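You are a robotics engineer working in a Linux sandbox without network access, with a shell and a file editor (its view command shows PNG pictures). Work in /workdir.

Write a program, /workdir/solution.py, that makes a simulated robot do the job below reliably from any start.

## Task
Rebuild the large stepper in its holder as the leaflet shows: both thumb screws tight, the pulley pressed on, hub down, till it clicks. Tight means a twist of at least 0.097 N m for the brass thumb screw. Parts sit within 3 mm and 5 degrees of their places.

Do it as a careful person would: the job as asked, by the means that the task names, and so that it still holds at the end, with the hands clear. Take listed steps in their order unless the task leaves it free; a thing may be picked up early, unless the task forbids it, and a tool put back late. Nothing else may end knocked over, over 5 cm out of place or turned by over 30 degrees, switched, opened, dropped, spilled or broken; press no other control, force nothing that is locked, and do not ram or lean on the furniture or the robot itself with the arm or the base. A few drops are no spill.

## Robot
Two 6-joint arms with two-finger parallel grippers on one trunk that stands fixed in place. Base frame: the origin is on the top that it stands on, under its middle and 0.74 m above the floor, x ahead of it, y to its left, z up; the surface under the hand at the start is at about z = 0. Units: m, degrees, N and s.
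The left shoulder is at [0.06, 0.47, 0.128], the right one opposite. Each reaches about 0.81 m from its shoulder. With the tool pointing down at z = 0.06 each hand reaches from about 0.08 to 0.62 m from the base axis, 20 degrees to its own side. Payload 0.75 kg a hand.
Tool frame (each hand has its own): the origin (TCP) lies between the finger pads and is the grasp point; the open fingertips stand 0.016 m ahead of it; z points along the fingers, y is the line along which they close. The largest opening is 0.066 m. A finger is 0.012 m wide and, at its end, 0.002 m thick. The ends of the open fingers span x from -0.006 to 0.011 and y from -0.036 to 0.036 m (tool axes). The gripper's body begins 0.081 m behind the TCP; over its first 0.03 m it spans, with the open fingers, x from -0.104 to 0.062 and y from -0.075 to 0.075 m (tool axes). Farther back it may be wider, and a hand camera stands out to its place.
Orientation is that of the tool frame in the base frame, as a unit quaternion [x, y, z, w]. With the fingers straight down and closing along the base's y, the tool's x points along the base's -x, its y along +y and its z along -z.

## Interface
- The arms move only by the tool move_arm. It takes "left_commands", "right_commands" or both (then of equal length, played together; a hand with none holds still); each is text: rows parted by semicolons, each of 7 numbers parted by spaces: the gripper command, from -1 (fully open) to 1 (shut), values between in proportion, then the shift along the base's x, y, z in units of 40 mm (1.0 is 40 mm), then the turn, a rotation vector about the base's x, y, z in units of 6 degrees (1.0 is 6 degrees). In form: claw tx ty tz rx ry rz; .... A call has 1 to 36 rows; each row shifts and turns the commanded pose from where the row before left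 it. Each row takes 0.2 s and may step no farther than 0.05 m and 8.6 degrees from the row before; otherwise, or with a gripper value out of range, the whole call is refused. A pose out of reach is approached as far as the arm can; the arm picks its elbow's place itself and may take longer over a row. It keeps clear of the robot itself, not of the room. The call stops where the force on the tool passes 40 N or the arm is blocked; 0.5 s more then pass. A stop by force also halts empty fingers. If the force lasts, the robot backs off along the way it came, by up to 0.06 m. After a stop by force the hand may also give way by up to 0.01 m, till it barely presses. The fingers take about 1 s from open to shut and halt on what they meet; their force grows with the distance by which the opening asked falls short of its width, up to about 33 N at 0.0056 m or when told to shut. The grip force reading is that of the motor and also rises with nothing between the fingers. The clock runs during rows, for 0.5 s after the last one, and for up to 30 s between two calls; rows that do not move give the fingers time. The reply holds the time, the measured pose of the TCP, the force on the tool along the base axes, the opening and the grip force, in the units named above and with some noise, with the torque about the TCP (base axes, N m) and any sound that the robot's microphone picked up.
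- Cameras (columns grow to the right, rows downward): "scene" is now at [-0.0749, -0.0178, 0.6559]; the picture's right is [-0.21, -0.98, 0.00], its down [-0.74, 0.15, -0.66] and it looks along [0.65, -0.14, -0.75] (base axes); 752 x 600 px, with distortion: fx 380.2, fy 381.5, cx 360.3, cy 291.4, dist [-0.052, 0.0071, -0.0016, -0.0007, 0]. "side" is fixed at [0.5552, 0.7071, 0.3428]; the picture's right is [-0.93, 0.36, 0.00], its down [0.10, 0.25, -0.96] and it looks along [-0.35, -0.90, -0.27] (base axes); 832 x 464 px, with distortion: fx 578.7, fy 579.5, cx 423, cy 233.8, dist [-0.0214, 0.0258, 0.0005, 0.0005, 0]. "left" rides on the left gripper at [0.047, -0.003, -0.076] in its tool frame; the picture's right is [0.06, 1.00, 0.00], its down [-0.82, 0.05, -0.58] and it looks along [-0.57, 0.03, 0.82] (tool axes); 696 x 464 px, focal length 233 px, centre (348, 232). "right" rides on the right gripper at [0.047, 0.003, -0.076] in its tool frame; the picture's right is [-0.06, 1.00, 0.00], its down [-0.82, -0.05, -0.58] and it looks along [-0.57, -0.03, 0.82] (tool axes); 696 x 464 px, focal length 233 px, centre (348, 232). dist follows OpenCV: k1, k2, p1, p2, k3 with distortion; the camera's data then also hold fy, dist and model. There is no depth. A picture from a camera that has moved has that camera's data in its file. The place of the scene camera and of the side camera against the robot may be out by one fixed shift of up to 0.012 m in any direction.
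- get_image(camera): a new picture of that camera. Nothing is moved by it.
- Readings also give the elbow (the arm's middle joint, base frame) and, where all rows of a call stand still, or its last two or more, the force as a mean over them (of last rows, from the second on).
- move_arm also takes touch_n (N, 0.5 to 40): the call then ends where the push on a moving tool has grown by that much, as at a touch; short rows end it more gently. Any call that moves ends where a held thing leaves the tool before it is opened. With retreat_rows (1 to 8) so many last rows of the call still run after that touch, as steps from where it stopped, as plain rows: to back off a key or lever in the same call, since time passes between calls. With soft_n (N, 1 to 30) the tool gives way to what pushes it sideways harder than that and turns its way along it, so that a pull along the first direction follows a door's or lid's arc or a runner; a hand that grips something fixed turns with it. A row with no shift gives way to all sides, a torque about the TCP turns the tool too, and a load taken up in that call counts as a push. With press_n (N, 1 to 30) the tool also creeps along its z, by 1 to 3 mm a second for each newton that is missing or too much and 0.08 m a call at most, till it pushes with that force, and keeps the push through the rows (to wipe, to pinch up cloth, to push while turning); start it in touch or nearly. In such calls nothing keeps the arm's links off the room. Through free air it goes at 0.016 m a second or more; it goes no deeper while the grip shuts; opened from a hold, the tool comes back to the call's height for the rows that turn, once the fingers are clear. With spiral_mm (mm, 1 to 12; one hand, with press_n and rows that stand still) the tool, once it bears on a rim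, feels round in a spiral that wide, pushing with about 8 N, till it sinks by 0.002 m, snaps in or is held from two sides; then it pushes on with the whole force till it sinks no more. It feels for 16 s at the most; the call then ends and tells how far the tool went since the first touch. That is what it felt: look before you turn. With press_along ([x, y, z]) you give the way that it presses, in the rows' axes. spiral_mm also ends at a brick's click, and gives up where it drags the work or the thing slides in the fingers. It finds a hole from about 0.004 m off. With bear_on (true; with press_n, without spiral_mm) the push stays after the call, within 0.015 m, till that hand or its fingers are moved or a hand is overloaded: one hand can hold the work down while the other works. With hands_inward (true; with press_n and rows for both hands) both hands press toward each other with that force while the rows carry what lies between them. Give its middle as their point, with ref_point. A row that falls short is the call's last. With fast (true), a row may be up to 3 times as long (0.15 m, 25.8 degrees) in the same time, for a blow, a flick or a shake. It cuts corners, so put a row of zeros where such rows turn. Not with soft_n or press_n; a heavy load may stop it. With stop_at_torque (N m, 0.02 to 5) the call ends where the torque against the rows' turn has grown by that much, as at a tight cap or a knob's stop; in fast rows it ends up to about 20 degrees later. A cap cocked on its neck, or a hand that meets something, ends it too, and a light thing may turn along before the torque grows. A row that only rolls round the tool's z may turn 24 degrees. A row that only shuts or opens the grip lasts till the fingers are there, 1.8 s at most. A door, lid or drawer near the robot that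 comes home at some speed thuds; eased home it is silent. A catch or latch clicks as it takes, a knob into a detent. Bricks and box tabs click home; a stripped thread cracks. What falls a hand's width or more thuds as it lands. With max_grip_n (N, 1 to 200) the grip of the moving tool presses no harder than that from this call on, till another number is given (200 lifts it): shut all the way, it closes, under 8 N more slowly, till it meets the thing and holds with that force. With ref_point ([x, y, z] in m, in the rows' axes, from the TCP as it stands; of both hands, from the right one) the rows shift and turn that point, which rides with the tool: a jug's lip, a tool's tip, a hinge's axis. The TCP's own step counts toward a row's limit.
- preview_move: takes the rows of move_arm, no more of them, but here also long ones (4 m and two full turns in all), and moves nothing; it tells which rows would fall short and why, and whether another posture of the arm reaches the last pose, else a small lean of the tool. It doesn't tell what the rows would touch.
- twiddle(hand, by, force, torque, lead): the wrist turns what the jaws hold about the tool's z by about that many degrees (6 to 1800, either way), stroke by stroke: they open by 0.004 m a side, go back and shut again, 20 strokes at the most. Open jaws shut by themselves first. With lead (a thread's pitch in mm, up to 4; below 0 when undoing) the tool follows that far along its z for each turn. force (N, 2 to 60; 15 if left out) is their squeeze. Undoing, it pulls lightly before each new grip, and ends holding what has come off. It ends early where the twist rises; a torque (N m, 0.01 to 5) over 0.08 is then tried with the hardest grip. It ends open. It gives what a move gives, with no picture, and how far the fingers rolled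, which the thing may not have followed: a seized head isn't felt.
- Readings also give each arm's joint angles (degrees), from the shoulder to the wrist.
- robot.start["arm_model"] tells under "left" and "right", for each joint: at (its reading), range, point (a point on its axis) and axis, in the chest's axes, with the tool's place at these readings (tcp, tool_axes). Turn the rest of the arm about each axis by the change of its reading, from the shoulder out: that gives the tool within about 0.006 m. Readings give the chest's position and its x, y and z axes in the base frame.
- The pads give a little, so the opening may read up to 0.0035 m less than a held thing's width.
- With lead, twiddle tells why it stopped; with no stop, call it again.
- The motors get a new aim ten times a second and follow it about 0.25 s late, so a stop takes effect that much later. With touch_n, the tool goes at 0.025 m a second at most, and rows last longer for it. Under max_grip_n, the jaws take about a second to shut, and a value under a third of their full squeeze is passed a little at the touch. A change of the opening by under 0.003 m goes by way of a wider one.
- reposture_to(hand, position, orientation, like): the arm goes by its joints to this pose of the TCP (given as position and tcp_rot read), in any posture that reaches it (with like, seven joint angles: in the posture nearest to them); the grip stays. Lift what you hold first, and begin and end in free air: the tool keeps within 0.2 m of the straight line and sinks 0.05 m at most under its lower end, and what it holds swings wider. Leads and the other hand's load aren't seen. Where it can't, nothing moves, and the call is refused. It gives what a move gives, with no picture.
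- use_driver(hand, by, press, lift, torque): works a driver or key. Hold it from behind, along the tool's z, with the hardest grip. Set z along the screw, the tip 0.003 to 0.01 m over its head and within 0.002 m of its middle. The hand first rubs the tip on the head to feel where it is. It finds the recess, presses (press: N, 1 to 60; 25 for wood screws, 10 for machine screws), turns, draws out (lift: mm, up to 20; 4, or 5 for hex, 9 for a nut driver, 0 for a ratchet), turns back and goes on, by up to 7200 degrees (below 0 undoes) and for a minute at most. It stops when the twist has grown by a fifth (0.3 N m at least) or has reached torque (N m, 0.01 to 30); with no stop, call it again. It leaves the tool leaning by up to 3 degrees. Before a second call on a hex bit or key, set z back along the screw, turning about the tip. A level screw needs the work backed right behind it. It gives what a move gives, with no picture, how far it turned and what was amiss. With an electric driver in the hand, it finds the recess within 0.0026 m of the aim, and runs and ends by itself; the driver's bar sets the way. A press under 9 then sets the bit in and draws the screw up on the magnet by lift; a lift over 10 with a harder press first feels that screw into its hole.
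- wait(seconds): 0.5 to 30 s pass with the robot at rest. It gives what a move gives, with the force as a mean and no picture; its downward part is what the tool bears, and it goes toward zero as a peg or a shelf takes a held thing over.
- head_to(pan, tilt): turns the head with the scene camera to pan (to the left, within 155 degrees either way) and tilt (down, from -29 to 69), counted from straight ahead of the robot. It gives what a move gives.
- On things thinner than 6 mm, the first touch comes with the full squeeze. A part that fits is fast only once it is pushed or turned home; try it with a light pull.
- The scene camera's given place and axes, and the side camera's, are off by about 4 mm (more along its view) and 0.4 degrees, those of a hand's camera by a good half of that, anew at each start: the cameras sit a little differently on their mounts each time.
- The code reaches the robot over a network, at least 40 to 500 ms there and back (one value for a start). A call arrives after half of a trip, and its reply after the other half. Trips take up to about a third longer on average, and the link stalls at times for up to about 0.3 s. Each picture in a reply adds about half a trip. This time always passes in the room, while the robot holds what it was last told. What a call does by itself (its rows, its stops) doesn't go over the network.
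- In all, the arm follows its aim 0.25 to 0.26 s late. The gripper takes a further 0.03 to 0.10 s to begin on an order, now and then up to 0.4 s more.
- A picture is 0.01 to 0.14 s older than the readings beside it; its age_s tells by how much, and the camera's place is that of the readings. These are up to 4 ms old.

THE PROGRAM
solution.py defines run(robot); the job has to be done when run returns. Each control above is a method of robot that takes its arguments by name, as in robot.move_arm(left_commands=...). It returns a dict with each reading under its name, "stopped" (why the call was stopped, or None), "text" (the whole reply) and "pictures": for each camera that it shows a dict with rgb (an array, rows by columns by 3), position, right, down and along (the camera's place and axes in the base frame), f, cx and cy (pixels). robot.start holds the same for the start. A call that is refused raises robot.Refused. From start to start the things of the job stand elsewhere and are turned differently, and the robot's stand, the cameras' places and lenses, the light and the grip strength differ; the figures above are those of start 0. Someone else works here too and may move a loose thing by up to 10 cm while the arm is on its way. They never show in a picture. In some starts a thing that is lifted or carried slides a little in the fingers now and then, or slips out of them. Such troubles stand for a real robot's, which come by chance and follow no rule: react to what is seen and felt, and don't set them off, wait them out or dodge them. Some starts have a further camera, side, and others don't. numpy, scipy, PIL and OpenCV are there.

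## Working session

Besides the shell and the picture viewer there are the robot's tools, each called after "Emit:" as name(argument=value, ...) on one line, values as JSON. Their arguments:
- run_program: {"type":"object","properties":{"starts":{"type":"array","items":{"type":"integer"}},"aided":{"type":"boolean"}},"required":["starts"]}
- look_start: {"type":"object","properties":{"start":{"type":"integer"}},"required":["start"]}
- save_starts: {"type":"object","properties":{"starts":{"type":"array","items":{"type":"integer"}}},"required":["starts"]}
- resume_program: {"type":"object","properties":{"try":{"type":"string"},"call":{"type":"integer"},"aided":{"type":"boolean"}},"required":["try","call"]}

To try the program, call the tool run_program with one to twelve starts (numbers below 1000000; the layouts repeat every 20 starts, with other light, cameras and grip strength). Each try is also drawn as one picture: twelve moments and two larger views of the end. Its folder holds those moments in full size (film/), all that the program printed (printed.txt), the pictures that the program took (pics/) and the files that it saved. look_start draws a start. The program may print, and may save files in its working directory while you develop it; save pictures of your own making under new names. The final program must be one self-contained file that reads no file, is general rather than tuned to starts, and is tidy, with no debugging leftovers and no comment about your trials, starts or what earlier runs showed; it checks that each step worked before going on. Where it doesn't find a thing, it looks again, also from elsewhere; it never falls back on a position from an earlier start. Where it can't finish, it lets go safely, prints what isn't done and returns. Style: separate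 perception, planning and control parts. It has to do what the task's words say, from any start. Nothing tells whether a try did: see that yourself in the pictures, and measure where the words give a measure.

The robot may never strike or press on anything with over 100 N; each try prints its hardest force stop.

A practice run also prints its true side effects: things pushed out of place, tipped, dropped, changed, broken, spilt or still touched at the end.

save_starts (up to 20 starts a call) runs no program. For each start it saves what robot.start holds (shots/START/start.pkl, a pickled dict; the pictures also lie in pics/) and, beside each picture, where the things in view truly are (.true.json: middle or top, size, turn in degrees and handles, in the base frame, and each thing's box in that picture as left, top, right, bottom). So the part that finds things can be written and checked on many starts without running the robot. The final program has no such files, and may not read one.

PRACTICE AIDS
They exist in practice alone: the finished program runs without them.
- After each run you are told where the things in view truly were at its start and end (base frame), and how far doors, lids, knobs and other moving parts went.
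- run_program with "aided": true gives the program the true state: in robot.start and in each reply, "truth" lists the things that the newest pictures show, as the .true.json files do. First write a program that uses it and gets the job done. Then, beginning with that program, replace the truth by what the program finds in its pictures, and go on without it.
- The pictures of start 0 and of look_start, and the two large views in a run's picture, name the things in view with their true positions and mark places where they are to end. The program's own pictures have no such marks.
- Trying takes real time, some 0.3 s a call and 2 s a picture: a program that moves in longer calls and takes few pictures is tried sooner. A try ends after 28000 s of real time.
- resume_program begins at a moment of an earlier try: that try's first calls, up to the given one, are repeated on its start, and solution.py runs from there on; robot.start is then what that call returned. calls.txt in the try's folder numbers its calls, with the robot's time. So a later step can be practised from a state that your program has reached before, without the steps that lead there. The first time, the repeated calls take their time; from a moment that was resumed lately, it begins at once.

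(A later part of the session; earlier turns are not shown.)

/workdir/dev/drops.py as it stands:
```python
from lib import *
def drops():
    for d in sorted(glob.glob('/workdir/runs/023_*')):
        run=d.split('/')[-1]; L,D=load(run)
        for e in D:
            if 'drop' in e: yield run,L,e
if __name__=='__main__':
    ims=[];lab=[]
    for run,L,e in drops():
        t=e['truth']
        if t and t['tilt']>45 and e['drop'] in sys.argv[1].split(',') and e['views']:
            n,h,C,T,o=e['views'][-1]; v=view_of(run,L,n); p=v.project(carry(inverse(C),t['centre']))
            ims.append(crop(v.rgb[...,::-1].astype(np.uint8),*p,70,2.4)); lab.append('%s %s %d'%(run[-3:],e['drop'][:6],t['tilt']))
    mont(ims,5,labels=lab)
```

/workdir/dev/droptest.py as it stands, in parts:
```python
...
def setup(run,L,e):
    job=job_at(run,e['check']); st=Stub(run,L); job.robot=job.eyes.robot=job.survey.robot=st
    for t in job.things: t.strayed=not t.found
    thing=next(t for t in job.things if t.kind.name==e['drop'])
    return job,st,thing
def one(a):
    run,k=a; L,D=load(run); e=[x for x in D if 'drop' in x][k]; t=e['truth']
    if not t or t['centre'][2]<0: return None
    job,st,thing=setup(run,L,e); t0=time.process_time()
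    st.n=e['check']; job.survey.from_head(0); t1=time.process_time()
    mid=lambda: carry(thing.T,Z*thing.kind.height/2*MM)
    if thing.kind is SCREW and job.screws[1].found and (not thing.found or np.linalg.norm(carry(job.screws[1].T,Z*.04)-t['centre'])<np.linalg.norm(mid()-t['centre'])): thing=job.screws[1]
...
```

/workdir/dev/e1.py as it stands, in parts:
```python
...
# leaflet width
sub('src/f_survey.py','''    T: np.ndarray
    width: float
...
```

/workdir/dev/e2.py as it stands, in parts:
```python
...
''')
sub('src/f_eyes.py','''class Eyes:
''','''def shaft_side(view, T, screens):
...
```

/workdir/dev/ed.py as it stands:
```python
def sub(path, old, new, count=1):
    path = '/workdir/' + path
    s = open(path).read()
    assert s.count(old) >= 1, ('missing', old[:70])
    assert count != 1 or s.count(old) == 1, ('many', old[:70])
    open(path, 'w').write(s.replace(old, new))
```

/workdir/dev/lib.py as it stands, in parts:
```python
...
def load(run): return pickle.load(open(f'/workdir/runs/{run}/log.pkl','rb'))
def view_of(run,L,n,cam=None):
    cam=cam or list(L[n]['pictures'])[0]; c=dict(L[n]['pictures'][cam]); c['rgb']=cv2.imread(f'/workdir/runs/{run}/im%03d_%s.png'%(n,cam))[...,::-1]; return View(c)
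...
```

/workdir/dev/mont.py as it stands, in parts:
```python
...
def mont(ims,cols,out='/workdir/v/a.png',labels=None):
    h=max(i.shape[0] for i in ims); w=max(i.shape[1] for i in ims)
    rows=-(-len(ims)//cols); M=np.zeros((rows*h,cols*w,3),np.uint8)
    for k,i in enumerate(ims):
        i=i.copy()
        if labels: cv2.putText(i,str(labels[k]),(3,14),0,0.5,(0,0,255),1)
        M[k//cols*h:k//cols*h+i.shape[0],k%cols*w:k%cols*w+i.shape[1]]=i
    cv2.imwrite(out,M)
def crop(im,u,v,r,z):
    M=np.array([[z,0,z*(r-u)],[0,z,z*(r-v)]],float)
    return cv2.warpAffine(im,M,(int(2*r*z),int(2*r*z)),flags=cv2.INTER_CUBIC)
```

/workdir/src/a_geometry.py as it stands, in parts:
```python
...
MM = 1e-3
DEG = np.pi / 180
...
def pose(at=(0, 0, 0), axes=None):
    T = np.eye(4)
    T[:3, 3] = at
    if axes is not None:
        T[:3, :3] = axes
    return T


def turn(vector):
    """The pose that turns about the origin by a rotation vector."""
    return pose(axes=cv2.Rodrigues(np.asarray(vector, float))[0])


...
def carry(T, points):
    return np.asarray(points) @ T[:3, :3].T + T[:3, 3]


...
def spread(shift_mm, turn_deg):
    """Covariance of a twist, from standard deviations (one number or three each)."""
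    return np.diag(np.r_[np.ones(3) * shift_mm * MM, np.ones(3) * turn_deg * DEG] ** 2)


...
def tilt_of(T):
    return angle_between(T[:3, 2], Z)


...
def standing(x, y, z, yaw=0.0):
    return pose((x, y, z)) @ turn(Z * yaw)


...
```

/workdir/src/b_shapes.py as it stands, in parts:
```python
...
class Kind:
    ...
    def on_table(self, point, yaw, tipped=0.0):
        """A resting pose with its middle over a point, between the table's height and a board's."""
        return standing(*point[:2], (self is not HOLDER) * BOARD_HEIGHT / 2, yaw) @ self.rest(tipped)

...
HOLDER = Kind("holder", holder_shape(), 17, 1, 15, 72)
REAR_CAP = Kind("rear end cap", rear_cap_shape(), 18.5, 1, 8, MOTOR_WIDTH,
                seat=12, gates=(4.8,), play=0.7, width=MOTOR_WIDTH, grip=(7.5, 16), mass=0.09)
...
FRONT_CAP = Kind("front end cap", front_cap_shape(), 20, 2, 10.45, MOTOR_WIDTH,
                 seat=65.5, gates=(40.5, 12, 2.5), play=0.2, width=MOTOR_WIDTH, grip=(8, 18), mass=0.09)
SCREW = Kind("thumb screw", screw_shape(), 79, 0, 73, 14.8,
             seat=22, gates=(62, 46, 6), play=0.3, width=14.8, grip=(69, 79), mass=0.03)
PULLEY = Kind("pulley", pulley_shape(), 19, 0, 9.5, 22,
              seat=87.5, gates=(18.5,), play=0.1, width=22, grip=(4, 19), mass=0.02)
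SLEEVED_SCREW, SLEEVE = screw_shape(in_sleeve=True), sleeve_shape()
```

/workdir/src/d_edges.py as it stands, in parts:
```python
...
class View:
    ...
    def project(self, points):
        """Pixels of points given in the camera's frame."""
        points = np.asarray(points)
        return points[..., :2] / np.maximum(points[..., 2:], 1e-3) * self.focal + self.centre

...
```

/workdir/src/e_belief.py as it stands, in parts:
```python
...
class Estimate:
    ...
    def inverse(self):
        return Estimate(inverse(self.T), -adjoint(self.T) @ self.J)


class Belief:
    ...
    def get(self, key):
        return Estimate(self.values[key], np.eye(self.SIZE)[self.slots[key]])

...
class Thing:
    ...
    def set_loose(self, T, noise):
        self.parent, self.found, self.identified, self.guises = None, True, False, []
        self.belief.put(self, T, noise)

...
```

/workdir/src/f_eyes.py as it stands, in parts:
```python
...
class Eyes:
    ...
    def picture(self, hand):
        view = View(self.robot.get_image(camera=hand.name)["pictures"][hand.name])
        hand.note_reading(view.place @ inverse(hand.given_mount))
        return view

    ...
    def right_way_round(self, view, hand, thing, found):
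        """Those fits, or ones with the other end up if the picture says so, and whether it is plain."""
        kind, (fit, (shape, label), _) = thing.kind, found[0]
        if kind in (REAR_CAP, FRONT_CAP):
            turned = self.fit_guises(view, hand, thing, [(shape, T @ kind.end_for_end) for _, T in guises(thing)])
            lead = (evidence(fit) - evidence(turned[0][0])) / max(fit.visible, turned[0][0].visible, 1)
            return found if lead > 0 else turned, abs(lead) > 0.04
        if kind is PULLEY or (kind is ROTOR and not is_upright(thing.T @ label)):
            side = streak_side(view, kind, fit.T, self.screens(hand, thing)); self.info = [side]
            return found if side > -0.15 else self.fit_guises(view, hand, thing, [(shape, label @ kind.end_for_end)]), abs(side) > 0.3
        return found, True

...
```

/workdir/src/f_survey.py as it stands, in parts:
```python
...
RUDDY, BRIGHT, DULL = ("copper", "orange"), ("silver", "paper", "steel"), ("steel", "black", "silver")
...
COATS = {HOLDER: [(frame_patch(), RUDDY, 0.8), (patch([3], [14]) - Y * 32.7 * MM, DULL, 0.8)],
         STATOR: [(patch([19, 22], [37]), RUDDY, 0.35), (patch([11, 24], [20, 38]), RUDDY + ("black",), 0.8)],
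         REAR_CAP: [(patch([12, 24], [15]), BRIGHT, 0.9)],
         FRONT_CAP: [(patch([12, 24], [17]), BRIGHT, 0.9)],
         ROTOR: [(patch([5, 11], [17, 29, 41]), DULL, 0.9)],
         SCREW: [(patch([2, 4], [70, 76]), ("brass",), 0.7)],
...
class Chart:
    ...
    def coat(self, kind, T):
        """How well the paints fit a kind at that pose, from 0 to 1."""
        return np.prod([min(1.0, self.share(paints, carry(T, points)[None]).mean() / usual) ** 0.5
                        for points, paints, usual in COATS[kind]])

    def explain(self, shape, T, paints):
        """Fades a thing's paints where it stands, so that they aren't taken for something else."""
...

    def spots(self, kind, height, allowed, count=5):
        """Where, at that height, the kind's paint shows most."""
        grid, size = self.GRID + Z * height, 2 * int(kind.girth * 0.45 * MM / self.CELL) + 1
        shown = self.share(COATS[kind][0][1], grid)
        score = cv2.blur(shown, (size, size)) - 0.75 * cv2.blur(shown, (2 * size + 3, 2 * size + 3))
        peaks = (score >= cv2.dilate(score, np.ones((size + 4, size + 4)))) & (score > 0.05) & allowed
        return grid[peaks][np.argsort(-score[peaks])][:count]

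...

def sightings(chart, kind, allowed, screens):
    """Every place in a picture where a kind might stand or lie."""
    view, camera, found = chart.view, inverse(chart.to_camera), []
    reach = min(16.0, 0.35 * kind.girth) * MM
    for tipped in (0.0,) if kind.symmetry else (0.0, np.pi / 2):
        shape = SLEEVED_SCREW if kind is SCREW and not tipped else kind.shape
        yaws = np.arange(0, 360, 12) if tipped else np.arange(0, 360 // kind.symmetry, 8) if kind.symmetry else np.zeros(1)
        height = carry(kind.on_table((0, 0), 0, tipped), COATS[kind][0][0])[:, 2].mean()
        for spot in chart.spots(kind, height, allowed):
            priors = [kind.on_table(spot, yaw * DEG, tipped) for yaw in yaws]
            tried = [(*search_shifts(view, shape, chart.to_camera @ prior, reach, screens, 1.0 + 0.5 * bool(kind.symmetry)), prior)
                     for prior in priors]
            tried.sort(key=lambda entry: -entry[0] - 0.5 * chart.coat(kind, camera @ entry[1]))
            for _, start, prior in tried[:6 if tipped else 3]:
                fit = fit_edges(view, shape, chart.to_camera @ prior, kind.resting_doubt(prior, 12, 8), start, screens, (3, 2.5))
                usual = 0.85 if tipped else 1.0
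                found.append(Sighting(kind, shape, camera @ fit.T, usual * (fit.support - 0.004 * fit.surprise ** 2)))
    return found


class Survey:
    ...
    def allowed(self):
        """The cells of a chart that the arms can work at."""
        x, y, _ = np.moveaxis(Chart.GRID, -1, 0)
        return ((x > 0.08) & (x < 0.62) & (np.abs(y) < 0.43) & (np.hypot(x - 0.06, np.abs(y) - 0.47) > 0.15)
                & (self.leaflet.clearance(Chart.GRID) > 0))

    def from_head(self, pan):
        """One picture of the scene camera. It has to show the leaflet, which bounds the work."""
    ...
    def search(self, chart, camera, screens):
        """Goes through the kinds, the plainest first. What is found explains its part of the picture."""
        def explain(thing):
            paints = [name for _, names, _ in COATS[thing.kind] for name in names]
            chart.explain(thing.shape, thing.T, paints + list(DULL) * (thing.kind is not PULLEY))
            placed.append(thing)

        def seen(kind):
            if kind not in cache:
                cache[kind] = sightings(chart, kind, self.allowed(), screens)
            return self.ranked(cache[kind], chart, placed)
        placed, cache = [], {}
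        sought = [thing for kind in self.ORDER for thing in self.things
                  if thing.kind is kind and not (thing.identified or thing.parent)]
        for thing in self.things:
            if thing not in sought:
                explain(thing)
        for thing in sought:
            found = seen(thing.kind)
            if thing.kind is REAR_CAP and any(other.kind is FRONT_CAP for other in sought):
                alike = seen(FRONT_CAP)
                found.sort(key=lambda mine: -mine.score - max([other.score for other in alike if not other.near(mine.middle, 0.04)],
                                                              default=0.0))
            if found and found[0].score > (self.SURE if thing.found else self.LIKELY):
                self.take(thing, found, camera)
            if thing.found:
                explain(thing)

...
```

```bash
cd /workdir && grep -h "X landed" runs/023_*/trace.txt | cut -c12- | sort | cut -c1-150; cd dev && time python droptest.py -v
```

```text
X landed front end cap from [ 0.19 -0.09  0.15] tilt 82 ([0.113, 0.043, 0.01], 0, -170.0)
X landed front end cap from [ 0.32 -0.19  0.14] tilt 85 ([0.315, -0.188, 0.037], 90, -65.0)
X landed front end cap from [0.26 0.05 0.14] tilt 1 ([0.328, -0.138, 0.019], 180, 108.0)
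X landed front end cap from [0.28 0.05 0.14] tilt 0 ([0.275, 0.038, 0.025], 6, -21.0)
X landed front end cap from [0.29 0.07 0.15] tilt 85 ([0.322, 0.016, 0.015], 170, -60.0)
X landed front end cap from [0.34 0.04 0.13] tilt 0 ([0.264, 0.037, 0.017], 17, 73.0)
X landed front end cap from [0.36 0.05 0.14] tilt 0 ([0.36, 0.047, 0.022], 0, -157.0)
X landed front end cap from [0.39 0.04 0.13] tilt 0 ([0.392, 0.042, 0.022], 0, -86.0)
X landed front end cap from [0.43 0.01 0.15] tilt 73 ([0.492, 0.008, 0.01], 0, 93.0)
X landed front end cap from [0.45 0.05 0.14] tilt 1 ([0.449, 0.047, 0.023], 3, 77.0)
X landed pulley from [ 0.43 -0.04  0.14] tilt 0 ([0.39, -0.108, 0.009], 180, -106.0)
X landed pulley from [0.2  0.19 0.15] tilt 84 ([0.179, 0.192, 0.009], 0, 121.0)
X landed pulley from [0.25 0.25 0.15] tilt 67 ([0.31, 0.59, -0.729], 90, -113.0)
X landed pulley from [0.33 0.17 0.14] tilt 80 ([0.249, 0.156, 0.013], 27, 32.0)
X landed pulley from [0.34 0.05 0.13] tilt 1 ([0.305, -0.034, 0.013], 26, -19.0)
X landed pulley from [0.38 0.1  0.14] tilt 76 ([0.523, 0.133, 0.009], 0, 91.0)
X landed pulley from [0.39 0.04 0.14] tilt 0 ([0.364, -0.119, 0.018], 0, -100.0)
X landed pulley from [0.39 0.05 0.14] tilt 1 ([0.375, 0.053, 0.021], 0, 82.0)
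X landed pulley from [0.45 0.06 0.15] tilt 74 ([0.474, 0.213, 0.011], 90, 180.0)
X landed rear end cap from [ 0.23 -0.06  0.14] tilt 69 ([0.246, -0.052, 0.009], 0, -107.0)
X landed rear end cap from [ 0.43 -0.05  0.05] tilt 1 ([0.289, 0.163, 0.018], 0, -110.0)
X landed rear end cap from [0.2  0.18 0.14] tilt 68 ([0.235, 0.149, 0.014], 168, 78.0)
X landed rear end cap from [0.27 0.23 0.14] tilt 77 ([0.213, 0.158, 0.009], 180, -63.0)
X landed rear end cap from [0.31 0.06 0.04] tilt 0 ([0.372, 0.16, 0.02], 2, 137.0)
X landed rear end cap from [0.34 0.24 0.14] tilt 68 ([0.492, 0.151, 0.014], 168, -49.0)
X landed rear end cap from [0.37 0.02 0.14] tilt 69 ([0.36, 0.048, 0.026], 0, -55.0)
X landed rear end cap from [0.38 0.12 0.14] tilt 68 ([0.377, 0.009, 0.009], 180, -61.0)
X landed rear end cap from [0.4  0.04 0.05] tilt 0 ([0.264, 0.0, 0.009], 0, -168.0)
X landed rear end cap from [0.45 0.05 0.05] tilt 0 ([0.198, 0.231, 0.009], 0, -176.0)
X landed rotor from [ 0.43 -0.04  0.12] tilt 0 ([0.42, -0.038, 0.055], 0, -43.0)
X landed rotor from [0.26 0.05 0.12] tilt 1 ([0.396, 0.147, 0.052], 0, -128.0)
X landed rotor from [0.28 0.05 0.12] tilt 1 ([0.251, -0.077, 0.025], 90, 163.0)
X landed rotor from [0.3  0.06 0.12] tilt 1 ([0.422, 0.053, 0.016], 90, -104.0)
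X landed rotor from [0.34 0.05 0.12] tilt 0 ([0.244, -0.005, 0.015], 101, -52.0)
X landed rotor from [0.36 0.05 0.12] tilt 0 ([0.292, -0.132, 0.025], 90, -180.0)
X landed rotor from [0.39 0.04 0.12] tilt 0 ([0.393, 0.041, 0.075], 0, 147.0)
X landed rotor from [0.41 0.05 0.12] tilt 0 ([0.4, 0.048, 0.055], 0, -85.0)
X landed rotor from [0.44 0.04 0.12] tilt 0 ([0.302, 0.068, 0.016], 90, 79.0)
X landed stator from [ 0.24 -0.17  0.16] tilt 74 ([0.162, -0.101, 0.02], 180, -28.0)
X landed stator from [ 0.27 -0.2   0.15] tilt 66 ([0.221, -0.259, 0.028], 90, -86.0)
X landed stator from [ 0.33 -0.08  0.15] tilt 76 ([0.31, -0.079, 0.037], 90, -67.0)
X landed stator from [ 0.42 -0.04  0.07] tilt 1 ([0.42, -0.038, 0.032], 0, -4.0)
X landed stator from [0.21 0.14 0.14] tilt 67 ([0.129, 0.181, 0.02], 180, 9.0)
X landed stator from [0.23 0.12 0.15] tilt 76 ([0.075, 0.159, 0.028], 90, 8.0)
X landed stator from [0.25 0.24 0.14] tilt 69 ([0.293, 0.129, 0.034], 91, 91.0)
X landed stator from [0.31 0.2  0.15] tilt 74 ([0.336, 0.168, 0.029], 0, -63.0)
X landed thumb screw from [ 0.45 -0.02  0.17] tilt 0 ([0.439, 0.021, 0.013], 98, 51.0)
X landed thumb screw from [0.24 0.03 0.17] tilt 1 ([0.109, 0.108, 0.005], 85, 75.0)
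X landed thumb screw from [0.25 0.04 0.18] tilt 0 ([0.42, -0.183, 0.049], 2, -118.0)
X landed thumb screw from [0.29 0.09 0.17] tilt 0 ([0.252, 0.123, 0.013], 97, -155.0)
X landed thumb screw from [0.36 0.02 0.17] tilt 0 ([0.316, -0.025, 0.005], 85, 101.0)
X landed thumb screw from [0.37 0.08 0.18] tilt 0 ([0.431, -0.034, 0.005], 85, 56.0)
X landed thumb screw from [0.4  0.03 0.17] tilt 0 ([0.359, 0.034, 0.019], 90, -177.0)
X landed thumb screw from [0.41 0.02 0.17] tilt 0 ([0.416, 0.035, 0.061], 22, -9.0)
X landed thumb screw from [0.42 0.02 0.17] tilt 0 ([0.35, 0.02, 0.018], 105, -107.0)
X landed thumb screw from [0.46 0.02 0.18] tilt 1 ([0.342, 0.027, 0.005], 85, -50.0)
441.1 front  true [ 315 -188   37] t 90 | seen d[224  62 -22] t  1 g0 WRONG PLACE
442.1 front  true [275  38  25] t  6 | seen d[  6   6 -10] t  2 g0 | True d[0 4 0] t  7 [] cpu 3+2 ok
444.1 front  true [113  43  10] t  0 | seen d[ 6 -2  4] t  1 g0 | True d[ 8 -2  1] t  0 [] cpu 3+2 ok
446.1 front  true [322  16  15] t170 | seen d[ 4 -1  0] t  5 g0 | True d[ 6  1 -4] t170 [] cpu 3+2 ok
448.1 front  true [392  42  22] t  0 | seen d[ 0 -1 -8] t  1 g0 | True d[-6 -1  0] t  0 [] cpu 3+2 ok
449.1 front  true [360  47  22] t  0 | seen d[ 9  3 -8] t  1 g0 | True d[4 2 0] t  1 [] cpu 3+2 ok
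453.1 front  true [ 328 -138   19] t180 | seen d[ 47 140  -4] t  0 g0 WRONG PLACE
454.1 front  true [264  37  17] t 17 | seen d[ 0  0 -2] t  5 g0 | True d[ 0  1 -1] t 17 [] cpu 3+2 ok
456.1 front  true [492   8  10] t  0 | seen d[2 0 5] t  1 g0 | True d[4 1 1] t  0 [] cpu 3+2 ok
457.1 front  true [449  47  23] t  3 | seen d[ 7  1 -8] t  2 g0 | True d[-1  1  0] t  3 [] cpu 3+2 ok
441.3 pulley true [523 133   9] t  0 | seen d[-13   5   5] t  0 g1 | False d[-13   5   5] t  0 [0.] cpu 3+0 unsure
442.3 pulley true [179 192   9] t  0 | seen d[-4  3  5] t  0 g0 | False d[-4  3  5] t  0 [0.] cpu 3+0 unsure
444.2 pulley true [375  53  21] t  0 | seen d[16  0 -7] t  0 g3 | True d[10  0 -1] t  3 [0.43] cpu 4+0 ok
446.3 pulley true [ 390 -108    9] t180 | seen d[1 1 5] t  0 g2 | False d[1 1 5] t  0 [0.] cpu 4+0 unsure
448.3 pulley true [ 364 -119   18] t  0 | seen d[-4 -3 -4] t  0 g0 | False d[-4 -3 -4] t  0 [0.] cpu 3+0 unsure
449.2 pulley true [474 213  11] t 90 | seen d[-3  3  3] t  0 g3 | False d[-3  3  3] t  0 [0.02] cpu 4+1 unsure
454.3 pulley true [305 -34  13] t 26 | seen d[-2  4  1] t  0 g2 | False d[-2  4  1] t  0 [0.] cpu 4+1 unsure
456.3 pulley true [249 156  13] t 27 | seen d[-1 -1  1] t  0 g2 | False d[-1 -1  1] t  0 [0.] cpu 3+0 unsure
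441.0 rear e true [372 160  20] t  2 | seen d[-3  3 -6] t  1 g0 | True d[-7  2  0] t  3 [] cpu 3+1 ok
442.0 rear e true [213 158   9] t180 | seen d[-6  2  5] t  0 g0 | True d[-5  2  1] t179 [] cpu 3+3 ok
444.0 rear e true [246 -52   9] t  0 | seen d[ 9 -5  5] t  0 g0 | True d[11 -4  3] t  4 [] cpu 3+2 ok
446.0 rear e true [289 163  18] t  0 | seen d[12 -3 -4] t  1 g0 | True d[12 -3 -5] t  3 [] cpu 3+0 ok
448.0 rear e true [264   0   9] t  0 | seen d[ 0 -3  5] t  0 g0 | True d[ 3 -3  1] t  2 [] cpu 3+0 ok
449.0 rear e true [235 149  14] t168 | seen d[5 1 0] t  3 g0 | True d[3 0 0] t168 [] cpu 3+3 ok
453.0 rear e true [377   9   9] t180 | seen d[1 1 5] t  0 g0 | True d[1 1 1] t179 [] cpu 3+3 ok
454.0 rear e true [360  48  26] t  0 | seen d[ 12   3 -12] t  1 g0 | True d[3 4 1] t  1 [] cpu 3+7 ok
456.0 rear e true [492 151  14] t168 | seen d[6 1 0] t  4 g0 | True d[2 0 1] t169 [] cpu 3+3 ok
457.0 rear e true [198 231   9] t  0 | seen d[-2 -5  5] t  0 g0 | True d[-1 -4  1] t  2 [] cpu 3+0 ok
441.4 rotor  true [422  53  16] t 90 | seen d[-9 -1 31] t  0 g2 | True d[-2  6  1] t 89 [-0.9] cpu 3+1 ok
442.4 rotor  true [251 -77  25] t 90 | NOT FOUND
446.4 rotor  true [420 -38  55] t  0 | NOT FOUND
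448.4 rotor  true [393  41  75] t  0 | seen d[-300  130  -55] t 91 g3 WRONG PLACE
449.3 rotor  true [ 292 -132   25] t 90 | seen d[ 5  0 -4] t 90 g2 | True d[ 3  2 -1] t 89 [0.94] cpu 3+0 ok
453.4 rotor  true [396 147  52] t  0 | seen d[15  0 -5] t  0 g1 | True d[ 5 -3  1] t  0 [] cpu 3+0 ok
454.4 rotor  true [244  -5  15] t101 | seen d[21  2  4] t 97 g3 | False d[21  2  4] t 97 [0.] cpu 3+2 unsure
456.4 rotor  true [400  48  55] t  0 | NOT FOUND
457.3 rotor  true [302  68  16] t 90 | seen d[-11   1   5] t 88 g2 | True d[-7  2  5] t 84 [-0.94] cpu 3+1 ok
441.2 stator true [ 221 -259   28] t 90 | seen d[333 424  -3] t  2 g0 WRONG PLACE
442.2 stator true [336 168  29] t  0 | seen d[ 4  5 -4] t  0 g0 | True d[-1  3  1] t  1 [] cpu 3+0 ok
446.2 stator true [420 -38  32] t  0 | seen d[128  38  -7] t  3 g0 WRONG PLACE
448.2 stator true [ 75 159  28] t 90 | NOT FOUND
453.2 stator true [293 129  34] t 91 | seen d[ -9   0 -10] t  2 g0 | False d[ -9   0 -10] t  2 [] cpu 3+2 unsure
454.2 stator true [129 181  20] t180 | seen d[-4 -1  4] t  0 g0 | True d[-2 -1  1] t  0 [] cpu 3+0 ok
456.2 stator true [ 162 -101   20] t180 | seen d[ 4 -2  4] t  0 g0 | True d[ 4 -2  3] t  1 [] cpu 3+1 ok
457.2 stator true [310 -79  37] t 90 | seen d[ -9  -8 -12] t  1 g0 | False d[ -9  -8 -12] t  1 [] cpu 3+10 unsure
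441.5 thumb  true [252 123  13] t 97 | seen d[ 148 -330   31] t  0 g1 WRONG PLACE
442.5 thumb  true [ 420 -183   49] t  2 | seen d[ 1  1 -5] t  0 g2 | True d[-1  3 -2] t  2 [] cpu 3+0 ok
444.3 thumb  true [359  34  19] t 90 | seen d[  36 -228   25] t  0 g2 WRONG PLACE
446.5 thumb  true [439  21  13] t 98 | seen d[  -4 -331   31] t  0 g0 WRONG PLACE
448.5 thumb  true [416  35  61] t 22 | seen d[  8  12 -17] t  0 g2 | False d[  8  12 -17] t  0 [] cpu 3+1 unsure
449.4 thumb  true [431 -34   5] t 85 | seen d[ -64 -148   39] t  0 g1 WRONG PLACE
453.5 thumb  true [109 108   5] t 85 | seen d[ 0 -5  5] t 87 g1 | True d[ 2 -4  2] t 85 [] cpu 4+0 ok
454.5 thumb  true [316 -25   5] t 85 | seen d[-5  1  4] t 84 g2 | True d[-33  33   9] t 95 [] cpu 3+0 FALSE
456.5 thumb  true [350  20  18] t105 | seen d[ 4  1 -9] t 86 g3 | True d[ 5 -1 -7] t 98 [] cpu 4+2 ok
457.4 thumb  true [342  27   5] t 85 | seen d[-12   1   6] t 88 g2 | True d[-7  0  0] t 85 [] cpu 4+1 ok
Counter({2: 30, 0: 13, 1: 12})
real	2m0.967s
user	3m54.837s
sys	0m2.980s
```

```bash
cd /workdir/dev && cat mont.py && cat > dropview.py <<'E'
from drops import *
sel=sys.argv[1:]; ims=[];lab=[]; cnt=Counter()
for run,L,e in drops():
    name='%s.%d'%(run[-3:],cnt[run]); cnt[run]+=1
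    if name in sel:
        t=e['truth']; v=view_of(run,L,e['check']); p=v.project(carry(inverse(v.place),t['centre']))
        ims.append(crop(v.rgb[...,::-1].astype(np.uint8),*p,45,3.4)); lab.append(name+' '+e['drop'][:6])
        if e['views']:
            n,h,C,T,o=e['views'][-1]; v=view_of(run,L,n); p=v.project(carry(inverse(C),t['centre']))
            ims.append(crop(v.rgb[...,::-1].astype(np.uint8),*p,102,1.5)); lab.append('hand')
mont(ims,6,labels=lab)
E
python dropview.py 441.1 453.1 442.4 446.4 448.4 454.4 456.4 446.2 441.5 444.3 446.5 448.5 449.4 454.5 453.2
```

```text
import cv2,numpy as np
def mont(ims,cols,out='/workdir/v/a.png',labels=None):
    h=max(i.shape[0] for i in ims); w=max(i.shape[1] for i in ims)
    rows=-(-len(ims)//cols); M=np.zeros((rows*h,cols*w,3),np.uint8)
    for k,i in enumerate(ims):
        i=i.copy()
        if labels: cv2.putText(i,str(labels[k]),(3,14),0,0.5,(0,0,255),1)
        M[k//cols*h:k//cols*h+i.shape[0],k%cols*w:k%cols*w+i.shape[1]]=i
    cv2.imwrite(out,M)
def crop(im,u,v,r,z):
    M=np.array([[z,0,z*(r-u)],[0,z,z*(r-v)]],float)
    return cv2.warpAffine(im,M,(int(2*r*z),int(2*r*z)),flags=cv2.INTER_CUBIC)
```

View /workdir/v/a.png

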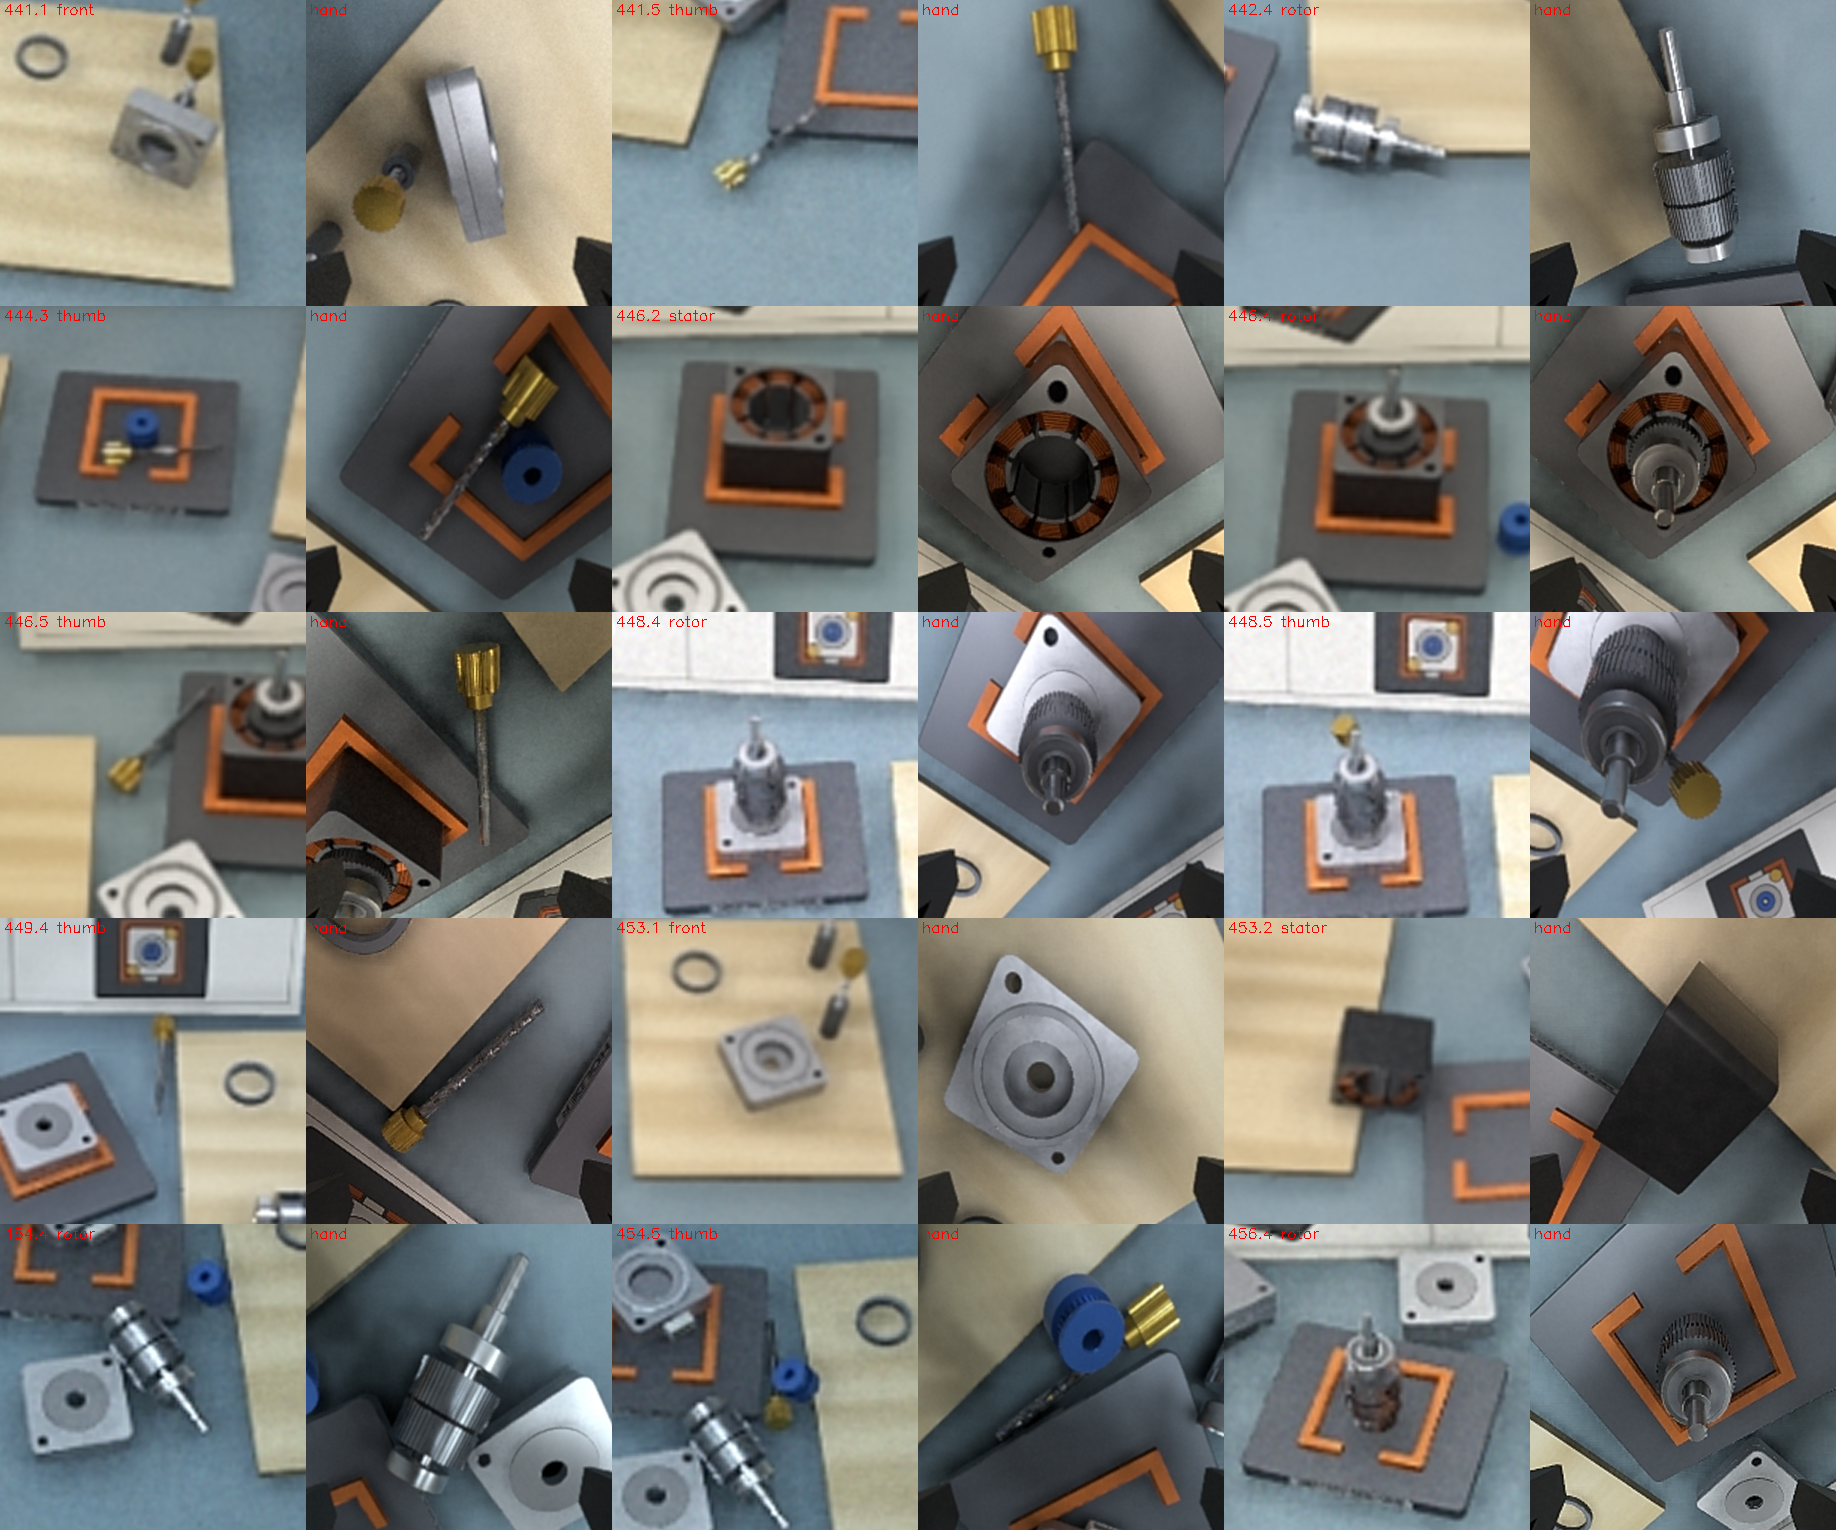

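```bash
cd /workdir/dev && cp -r ../src ../src_023 && cat > e3.py <<'E'
from ed import sub
# --- eyes
sub('src/f_eyes.py','; self.info = [side]','')
# --- survey
sub('src/f_survey.py','''def sightings(chart, kind, allowed, screens):
    """Every place in a picture where a kind might stand or lie."""
    view, camera, found = chart.view, inverse(chart.to_camera), []
    reach = min(16.0, 0.35 * kind.girth) * MM
    for tipped in (0.0,) if kind.symmetry else (0.0, np.pi / 2):
        shape = SLEEVED_SCREW if kind is SCREW and not tipped else kind.shape
        yaws = np.arange(0, 360, 12) if tipped else np.arange(0, 360 // kind.symmetry, 8) if kind.symmetry else np.zeros(1)
        height = carry(kind.on_table((0, 0), 0, tipped), COATS[kind][0][0])[:, 2].mean()
        for spot in chart.spots(kind, height, allowed):
''','''def sightings(chart, kind, allowed, screens, strayed):
    """Every place in a picture where a kind might stand or lie. One that has strayed is looked for more widely."""
    view, camera, found = chart.view, inverse(chart.to_camera), []
    reach = min(16.0, 0.35 * kind.girth) * MM
    for tipped in (0.0,) if kind is HOLDER or (kind.symmetry and not strayed) else (0.0, np.pi / 2):
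        shape = SLEEVED_SCREW if kind is SCREW and not tipped else kind.shape
        yaws = np.arange(0, 360, 12) if tipped else np.arange(0, 360 // kind.symmetry, 8) if kind.symmetry else np.zeros(1)
        height = carry(kind.on_table((0, 0), 0, tipped), COATS[kind][0][0])[:, 2].mean()
        for spot in chart.spots(kind, height, allowed)[:9 if strayed else 5]:
''')
sub('src/f_survey.py','def spots(self, kind, height, allowed, count=5):\n        """Where, at that height, the kind\'s paint shows most."""','def spots(self, kind, height, allowed):\n        """Where, at that height, the kind\'s paint shows, the most marked place first."""')
sub('src/f_survey.py','[np.argsort(-score[peaks])][:count]','[np.argsort(-score[peaks])]')
sub('src/f_survey.py','''            paints = [name for _, names, _ in COATS[thing.kind] for name in names]
            chart.explain(thing.shape, thing.T, paints + list(DULL) * (thing.kind is not PULLEY))
            placed.append(thing)
''','''            paints = [name for _, names, _ in COATS[thing.kind] for name in names] + list(DULL) * (thing.kind is not PULLEY)
            chart.explain(thing.shape, thing.T, RUDDY if thing.kind is HOLDER and strayed else paints)
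            placed.append(thing)
''')
sub('src/f_survey.py','sightings(chart, kind, self.allowed(), screens)','sightings(chart, kind, self.allowed(), screens, kind in strayed)')
sub('src/f_survey.py','''        sought = [thing for kind in self.ORDER for thing in self.things
                  if thing.kind is kind and not (thing.identified or thing.parent)]
''','''        sought = sorted((thing for thing in self.things if not (thing.identified or thing.parent)),
                        key=lambda thing: (thing.kind is not HOLDER and not thing.found, self.ORDER.index(thing.kind)))
        strayed = [thing.kind for thing in sought if thing.strayed and not thing.found]
''')
sub('src/f_survey.py','''"""Goes through the kinds, the plainest first. What is found explains its part of the picture."""''','''"""Goes through the things, the known and the plain ones first. Each explains its part of the picture."""''')
sub('src/f_survey.py','''            if thing.kind is REAR_CAP and any(other.kind is FRONT_CAP for other in sought):''','''            if thing.kind is REAR_CAP and any(other.kind is FRONT_CAP and other not in placed for other in sought):''')
E
python e3.py && cat > e4.py <<'E'
from ed import sub
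sub('dev/droptest.py','''    thing=next(t for t in job.things if t.kind.name==e['drop'])
''','''    thing=next(t for t in job.things if t.kind.name==e['drop'])
    tr=L[e['check']].get('truth') or []
    for t in job.things:      # earlier drops of the experiment count as found again
        x=[x for x in tr if NAMES.get(x['name']) is t.kind]
        if t is not thing and not t.found and x and t.kind is not SCREW:
            x=x[0]; q=0 if x['tilt']<45 or x['tilt']>135 else np.pi/2
            t.set_loose(standing(*x['centre'],x['yaw']*DEG)@turn(Y*q)@pose(-Z*t.kind.height/2*MM),spread(3,3)); t.identified=True
''')
sub('dev/droptest.py','from drops import *','from drops import *\nfrom stest import NAMES')
E
python e4.py && time python droptest.py
```

```text
441.1 front  true [ 315 -188   37] t 90 | seen d[-12 253 -23] t  1 g0 WRONG PLACE
442.1 front  true [275  38  25] t  6 | seen d[231 -89 -10] t  1 g0 WRONG PLACE
441.3 pulley true [523 133   9] t  0 | seen d[-13   5   5] t  0 g1 | False d[-13   5   5] t  0 [] cpu 2+0 unsure
442.3 pulley true [179 192   9] t  0 | seen d[-4  3  5] t  0 g0 | False d[-4  3  5] t  0 [] cpu 1+0 unsure
446.3 pulley true [ 390 -108    9] t180 | seen d[1 1 5] t  0 g2 | False d[1 1 5] t  0 [] cpu 2+0 unsure
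448.3 pulley true [ 364 -119   18] t  0 | seen d[-4 -3 -4] t  0 g0 | False d[-4 -3 -4] t  0 [] cpu 2+0 unsure
449.2 pulley true [474 213  11] t 90 | seen d[-3  3  3] t  0 g3 | False d[-3  3  3] t  0 [] cpu 2+1 unsure
454.3 pulley true [305 -34  13] t 26 | seen d[-2  4  1] t  0 g2 | False d[-2  4  1] t  0 [] cpu 2+1 unsure
456.3 pulley true [249 156  13] t 27 | seen d[-1 -1  1] t  0 g2 | False d[-1 -1  1] t  0 [] cpu 1+0 unsure
449.0 rear e true [235 149  14] t168 | seen d[ 116 -106   19] t 91 g0 WRONG PLACE
446.4 rotor  true [420 -38  55] t  0 | seen d[-43  42 -35] t 94 g3 WRONG PLACE
448.4 rotor  true [393  41  75] t  0 | seen d[-34 -52 -54] t 87 g3 WRONG PLACE
454.4 rotor  true [244  -5  15] t101 | seen d[-4 -1 32] t  0 g2 | False d[-4 -1 32] t  0 [] cpu 2+1 unsure
441.2 stator true [ 221 -259   28] t 90 | seen d[-6  4  5] t 90 g0 | False d[-6  4  5] t 90 [] cpu 3+1 unsure
448.2 stator true [ 75 159  28] t 90 | NOT FOUND
453.2 stator true [293 129  34] t 91 | seen d[ 5 -5 -1] t 90 g0 | False d[ 5 -5 -1] t 90 [] cpu 2+0 unsure
457.2 stator true [310 -79  37] t 90 | seen d[ 3 -1 -4] t 90 g0 | False d[ 3 -1 -4] t 90 [] cpu 2+2 unsure
441.5 thumb  true [252 123  13] t 97 | seen d[-63  13  31] t  0 g2 WRONG PLACE
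444.3 thumb  true [359  34  19] t 90 | seen d[-41  25  25] t  0 g2 WRONG PLACE
448.5 thumb  true [416  35  61] t 22 | seen d[  8  12 -17] t  0 g2 | False d[  8  12 -17] t  0 [] cpu 0+1 unsure
Counter({2: 35, 1: 12, 0: 8})
real	1m37.539s
user	3m8.059s
sys	0m2.866s
```

```bash
cd /workdir/dev && cat > dropdbg.py <<'E'
from droptest import *
for name in sys.argv[1:]:
    run='023_start'+name[:3]; L,D=load(run); e=[x for x in D if 'drop' in x][int(name[4:])]; t=e['truth']
    job,st,thing=setup(run,L,e); st.n=e['check']; sv=job.survey; rk=sv.ranked
    print(name,e['drop'],t['centre'],t['tilt'],[(x.kind.name[:5],x.found,x.identified) for x in job.things if not x.identified])
    def ranked(found,chart,placed):
        r=rk(found,chart,placed)
        if found and found[0].kind is thing.kind:
            seen=[]
            for s in sorted(found,key=lambda s:-s.score):
                d=(carry(s.T,Z*s.kind.height/2*MM)-t['centre'])/MM; key=(*np.round(d[:2]/15),round(tilt_of(s.T)/DEG/45))
                if key not in seen and (len(seen)<4 or np.linalg.norm(d[:2])<40 and len(seen)<8):
                    seen.append(key); print('   d%s tilt %3.0f sup %.2f coat %.2f score %.2f %s'%(np.round(d).astype(int),tilt_of(s.T)/DEG,s.support,chart.coat(s.kind,s.T),s.score,'' if any(s is x for x in r) else 'TAKEN'))
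        return r
    sv.ranked=ranked; sv.from_head(0)
E
python dropdbg.py 441.1 442.1 449.0 441.5 444.3 454.4 446.4 448.4
```

```text
441.1 front end cap [0.315, -0.188, 0.037] 90 [('stato', True, False), ('rotor', True, False), ('front', False, False), ('thumb', True, False), ('thumb', True, False), ('pulle', True, False)]
   d[-11 253 -24] tilt   2 sup 0.52 coat 1.00 score 0.52 
   d[223  62 -22] tilt   3 sup 0.46 coat 1.00 score 0.46 
   d[227 295 -21] tilt   5 sup 0.45 coat 1.00 score 0.45 
   d[226 201 -22] tilt   4 sup 0.47 coat 0.96 score 0.45 
   d[ 0  2 -5] tilt  91 sup 0.63 coat 0.59 score 0.37 
   d[22  2 -3] tilt  90 sup 0.53 coat 0.60 score 0.32 TAKEN
   d[ 21 -21  -2] tilt  89 sup 0.58 coat 0.54 score 0.31 TAKEN
   d[  9  -1 -23] tilt   6 sup 0.49 coat 0.59 score 0.29 TAKEN
442.1 front end cap [0.275, 0.038, 0.025] 6 [('stato', True, False), ('rotor', True, False), ('front', False, False), ('thumb', True, False), ('thumb', True, False), ('pulle', True, False)]
   d[230 -89  -9] tilt   1 sup 0.45 coat 1.00 score 0.45 
   d[-51  43   6] tilt  84 sup 0.46 coat 0.98 score 0.45 
   d[-70   6   8] tilt  91 sup 0.45 coat 1.00 score 0.45 
   d[247 124 -10] tilt   6 sup 0.44 coat 1.00 score 0.44 
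   d[ 17 -25   8] tilt  90 sup 0.45 coat 0.96 score 0.43 
   d[ 6 -7 -9] tilt  13 sup 0.43 coat 0.99 score 0.42 
   d[  5 -10 -10] tilt   9 sup 0.42 coat 1.00 score 0.42 
   d[ 19 -16   8] tilt  93 sup 0.42 coat 1.00 score 0.42 
449.0 rear end cap [0.235, 0.149, 0.014] 168 [('rear ', False, False), ('stato', True, False), ('rotor', True, False), ('front', True, False), ('thumb', True, False), ('thumb', True, False), ('pulle', True, False)]
   d[ 116 -106   19] tilt  91 sup 0.58 coat 0.93 score 0.53 
   d[ 6  1 -1] tilt   8 sup 0.48 coat 1.00 score 0.48 
   d[  69 -144   17] tilt  90 sup 0.46 coat 0.97 score 0.45 
   d[ 126 -103    2] tilt  10 sup 0.48 coat 0.91 score 0.44 
   d[-1  6 18] tilt  97 sup 0.43 coat 1.00 score 0.43 
   d[ 1 -8 18] tilt  89 sup 0.34 coat 1.00 score 0.34 
   d[-8  8 19] tilt  92 sup 0.34 coat 1.00 score 0.34 
   d[ 0 16 20] tilt  96 sup 0.33 coat 1.00 score 0.33 
441.5 thumb screw [0.252, 0.123, 0.013] 97 [('thumb', False, False), ('thumb', True, False)]
   d[ 150 -330   30] tilt   0 sup 0.71 coat 1.00 score 0.71 
   d[ 174 -346   -7] tilt  80 sup 0.55 coat 1.00 score 0.55 
   d[-63  13  31] tilt   0 sup 0.51 coat 0.94 score 0.48 
   d[-12  60  -5] tilt  84 sup 0.46 coat 1.00 score 0.46 
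   d[-13   2  -5] tilt  85 sup 0.46 coat 0.96 score 0.45 
   d[-63  13  31] tilt   0 sup 0.51 coat 0.94 score 0.48 
   d[ 150 -330   30] tilt   0 sup 0.71 coat 0.65 score 0.46 TAKEN
   d[-12  60  -5] tilt  84 sup 0.46 coat 1.00 score 0.46 
   d[-13   2  -5] tilt  85 sup 0.46 coat 0.96 score 0.45 
444.3 thumb screw [0.359, 0.034, 0.019] 90 [('rear ', True, False), ('stato', True, False), ('rotor', True, False), ('front', True, False), ('thumb', False, False), ('thumb', True, False), ('pulle', True, False)]
   d[  36 -228   25] tilt   1 sup 0.77 coat 1.00 score 0.77 
   d[  61 -238   -8] tilt  88 sup 0.51 coat 1.00 score 0.51 
   d[-41  26  25] tilt   1 sup 0.49 coat 1.00 score 0.49 
   d[-11  56 -10] tilt  86 sup 0.42 coat 1.00 score 0.42 
   d[ 0 -9 -9] tilt  87 sup 0.42 coat 0.59 score 0.25 
   d[  36 -228   25] tilt   1 sup 0.77 coat 0.65 score 0.50 TAKEN
   d[-41  26  25] tilt   1 sup 0.49 coat 1.00 score 0.49 
   d[-11  56 -10] tilt  86 sup 0.42 coat 1.00 score 0.42 
   d[35 53 -9] tilt  86 sup 0.42 coat 0.99 score 0.42 
   d[ 0 -9 -9] tilt  87 sup 0.42 coat 0.59 score 0.25 
454.4 rotor [0.244, -0.005, 0.015] 101 [('rotor', False, False), ('thumb', True, False), ('thumb', True, False)]
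   d[-4 -1 32] tilt   1 sup 0.47 coat 0.88 score 0.42 
   d[67 98  8] tilt  84 sup 0.41 coat 0.99 score 0.41 
   d[115  10   5] tilt  91 sup 0.43 coat 0.94 score 0.40 
   d[ 33 104   4] tilt  96 sup 0.42 coat 0.93 score 0.39 
446.4 rotor [0.42, -0.038, 0.055] 0 [('rotor', False, False), ('thumb', True, False), ('thumb', True, False)]
   d[-42  42 -36] tilt  95 sup 0.46 coat 0.85 score 0.39 
   d[-68  50 -40] tilt 101 sup 0.45 coat 0.84 score 0.38 
   d[-53  25 -36] tilt  91 sup 0.37 coat 0.98 score 0.37 
   d[-47  35 -37] tilt  98 sup 0.43 coat 0.83 score 0.36 
   d[ 30 -24 -35] tilt  87 sup 0.41 coat 0.68 score 0.28 
   d[ 12 -24 -31] tilt  83 sup 0.37 coat 0.76 score 0.28 
   d[-16 -28 -35] tilt  88 sup 0.34 coat 0.79 score 0.27 
   d[ 12 -20 -33] tilt  92 sup 0.39 coat 0.66 score 0.25 
448.4 rotor [0.393, 0.041, 0.075] 0 [('rotor', False, False), ('thumb', True, False), ('thumb', True, False)]
   d[-35 -52 -53] tilt  86 sup 0.46 coat 1.00 score 0.46 
   d[-69 -53 -56] tilt  96 sup 0.44 coat 0.94 score 0.42 
   d[ 32   2 -29] tilt   0 sup 0.49 coat 0.83 score 0.40 
   d[-41  49 -53] tilt  84 sup 0.39 coat 1.00 score 0.39 
   d[ 35 -10 -55] tilt  91 sup 0.43 coat 0.82 score 0.35 
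   d[-35   1 -54] tilt  91 sup 0.41 coat 0.82 score 0.33 
   d[ 32  -4 -56] tilt  90 sup 0.40 coat 0.80 score 0.32 
   d[-23  32 -54] tilt  88 sup 0.37 coat 0.84 score 0.31 
```

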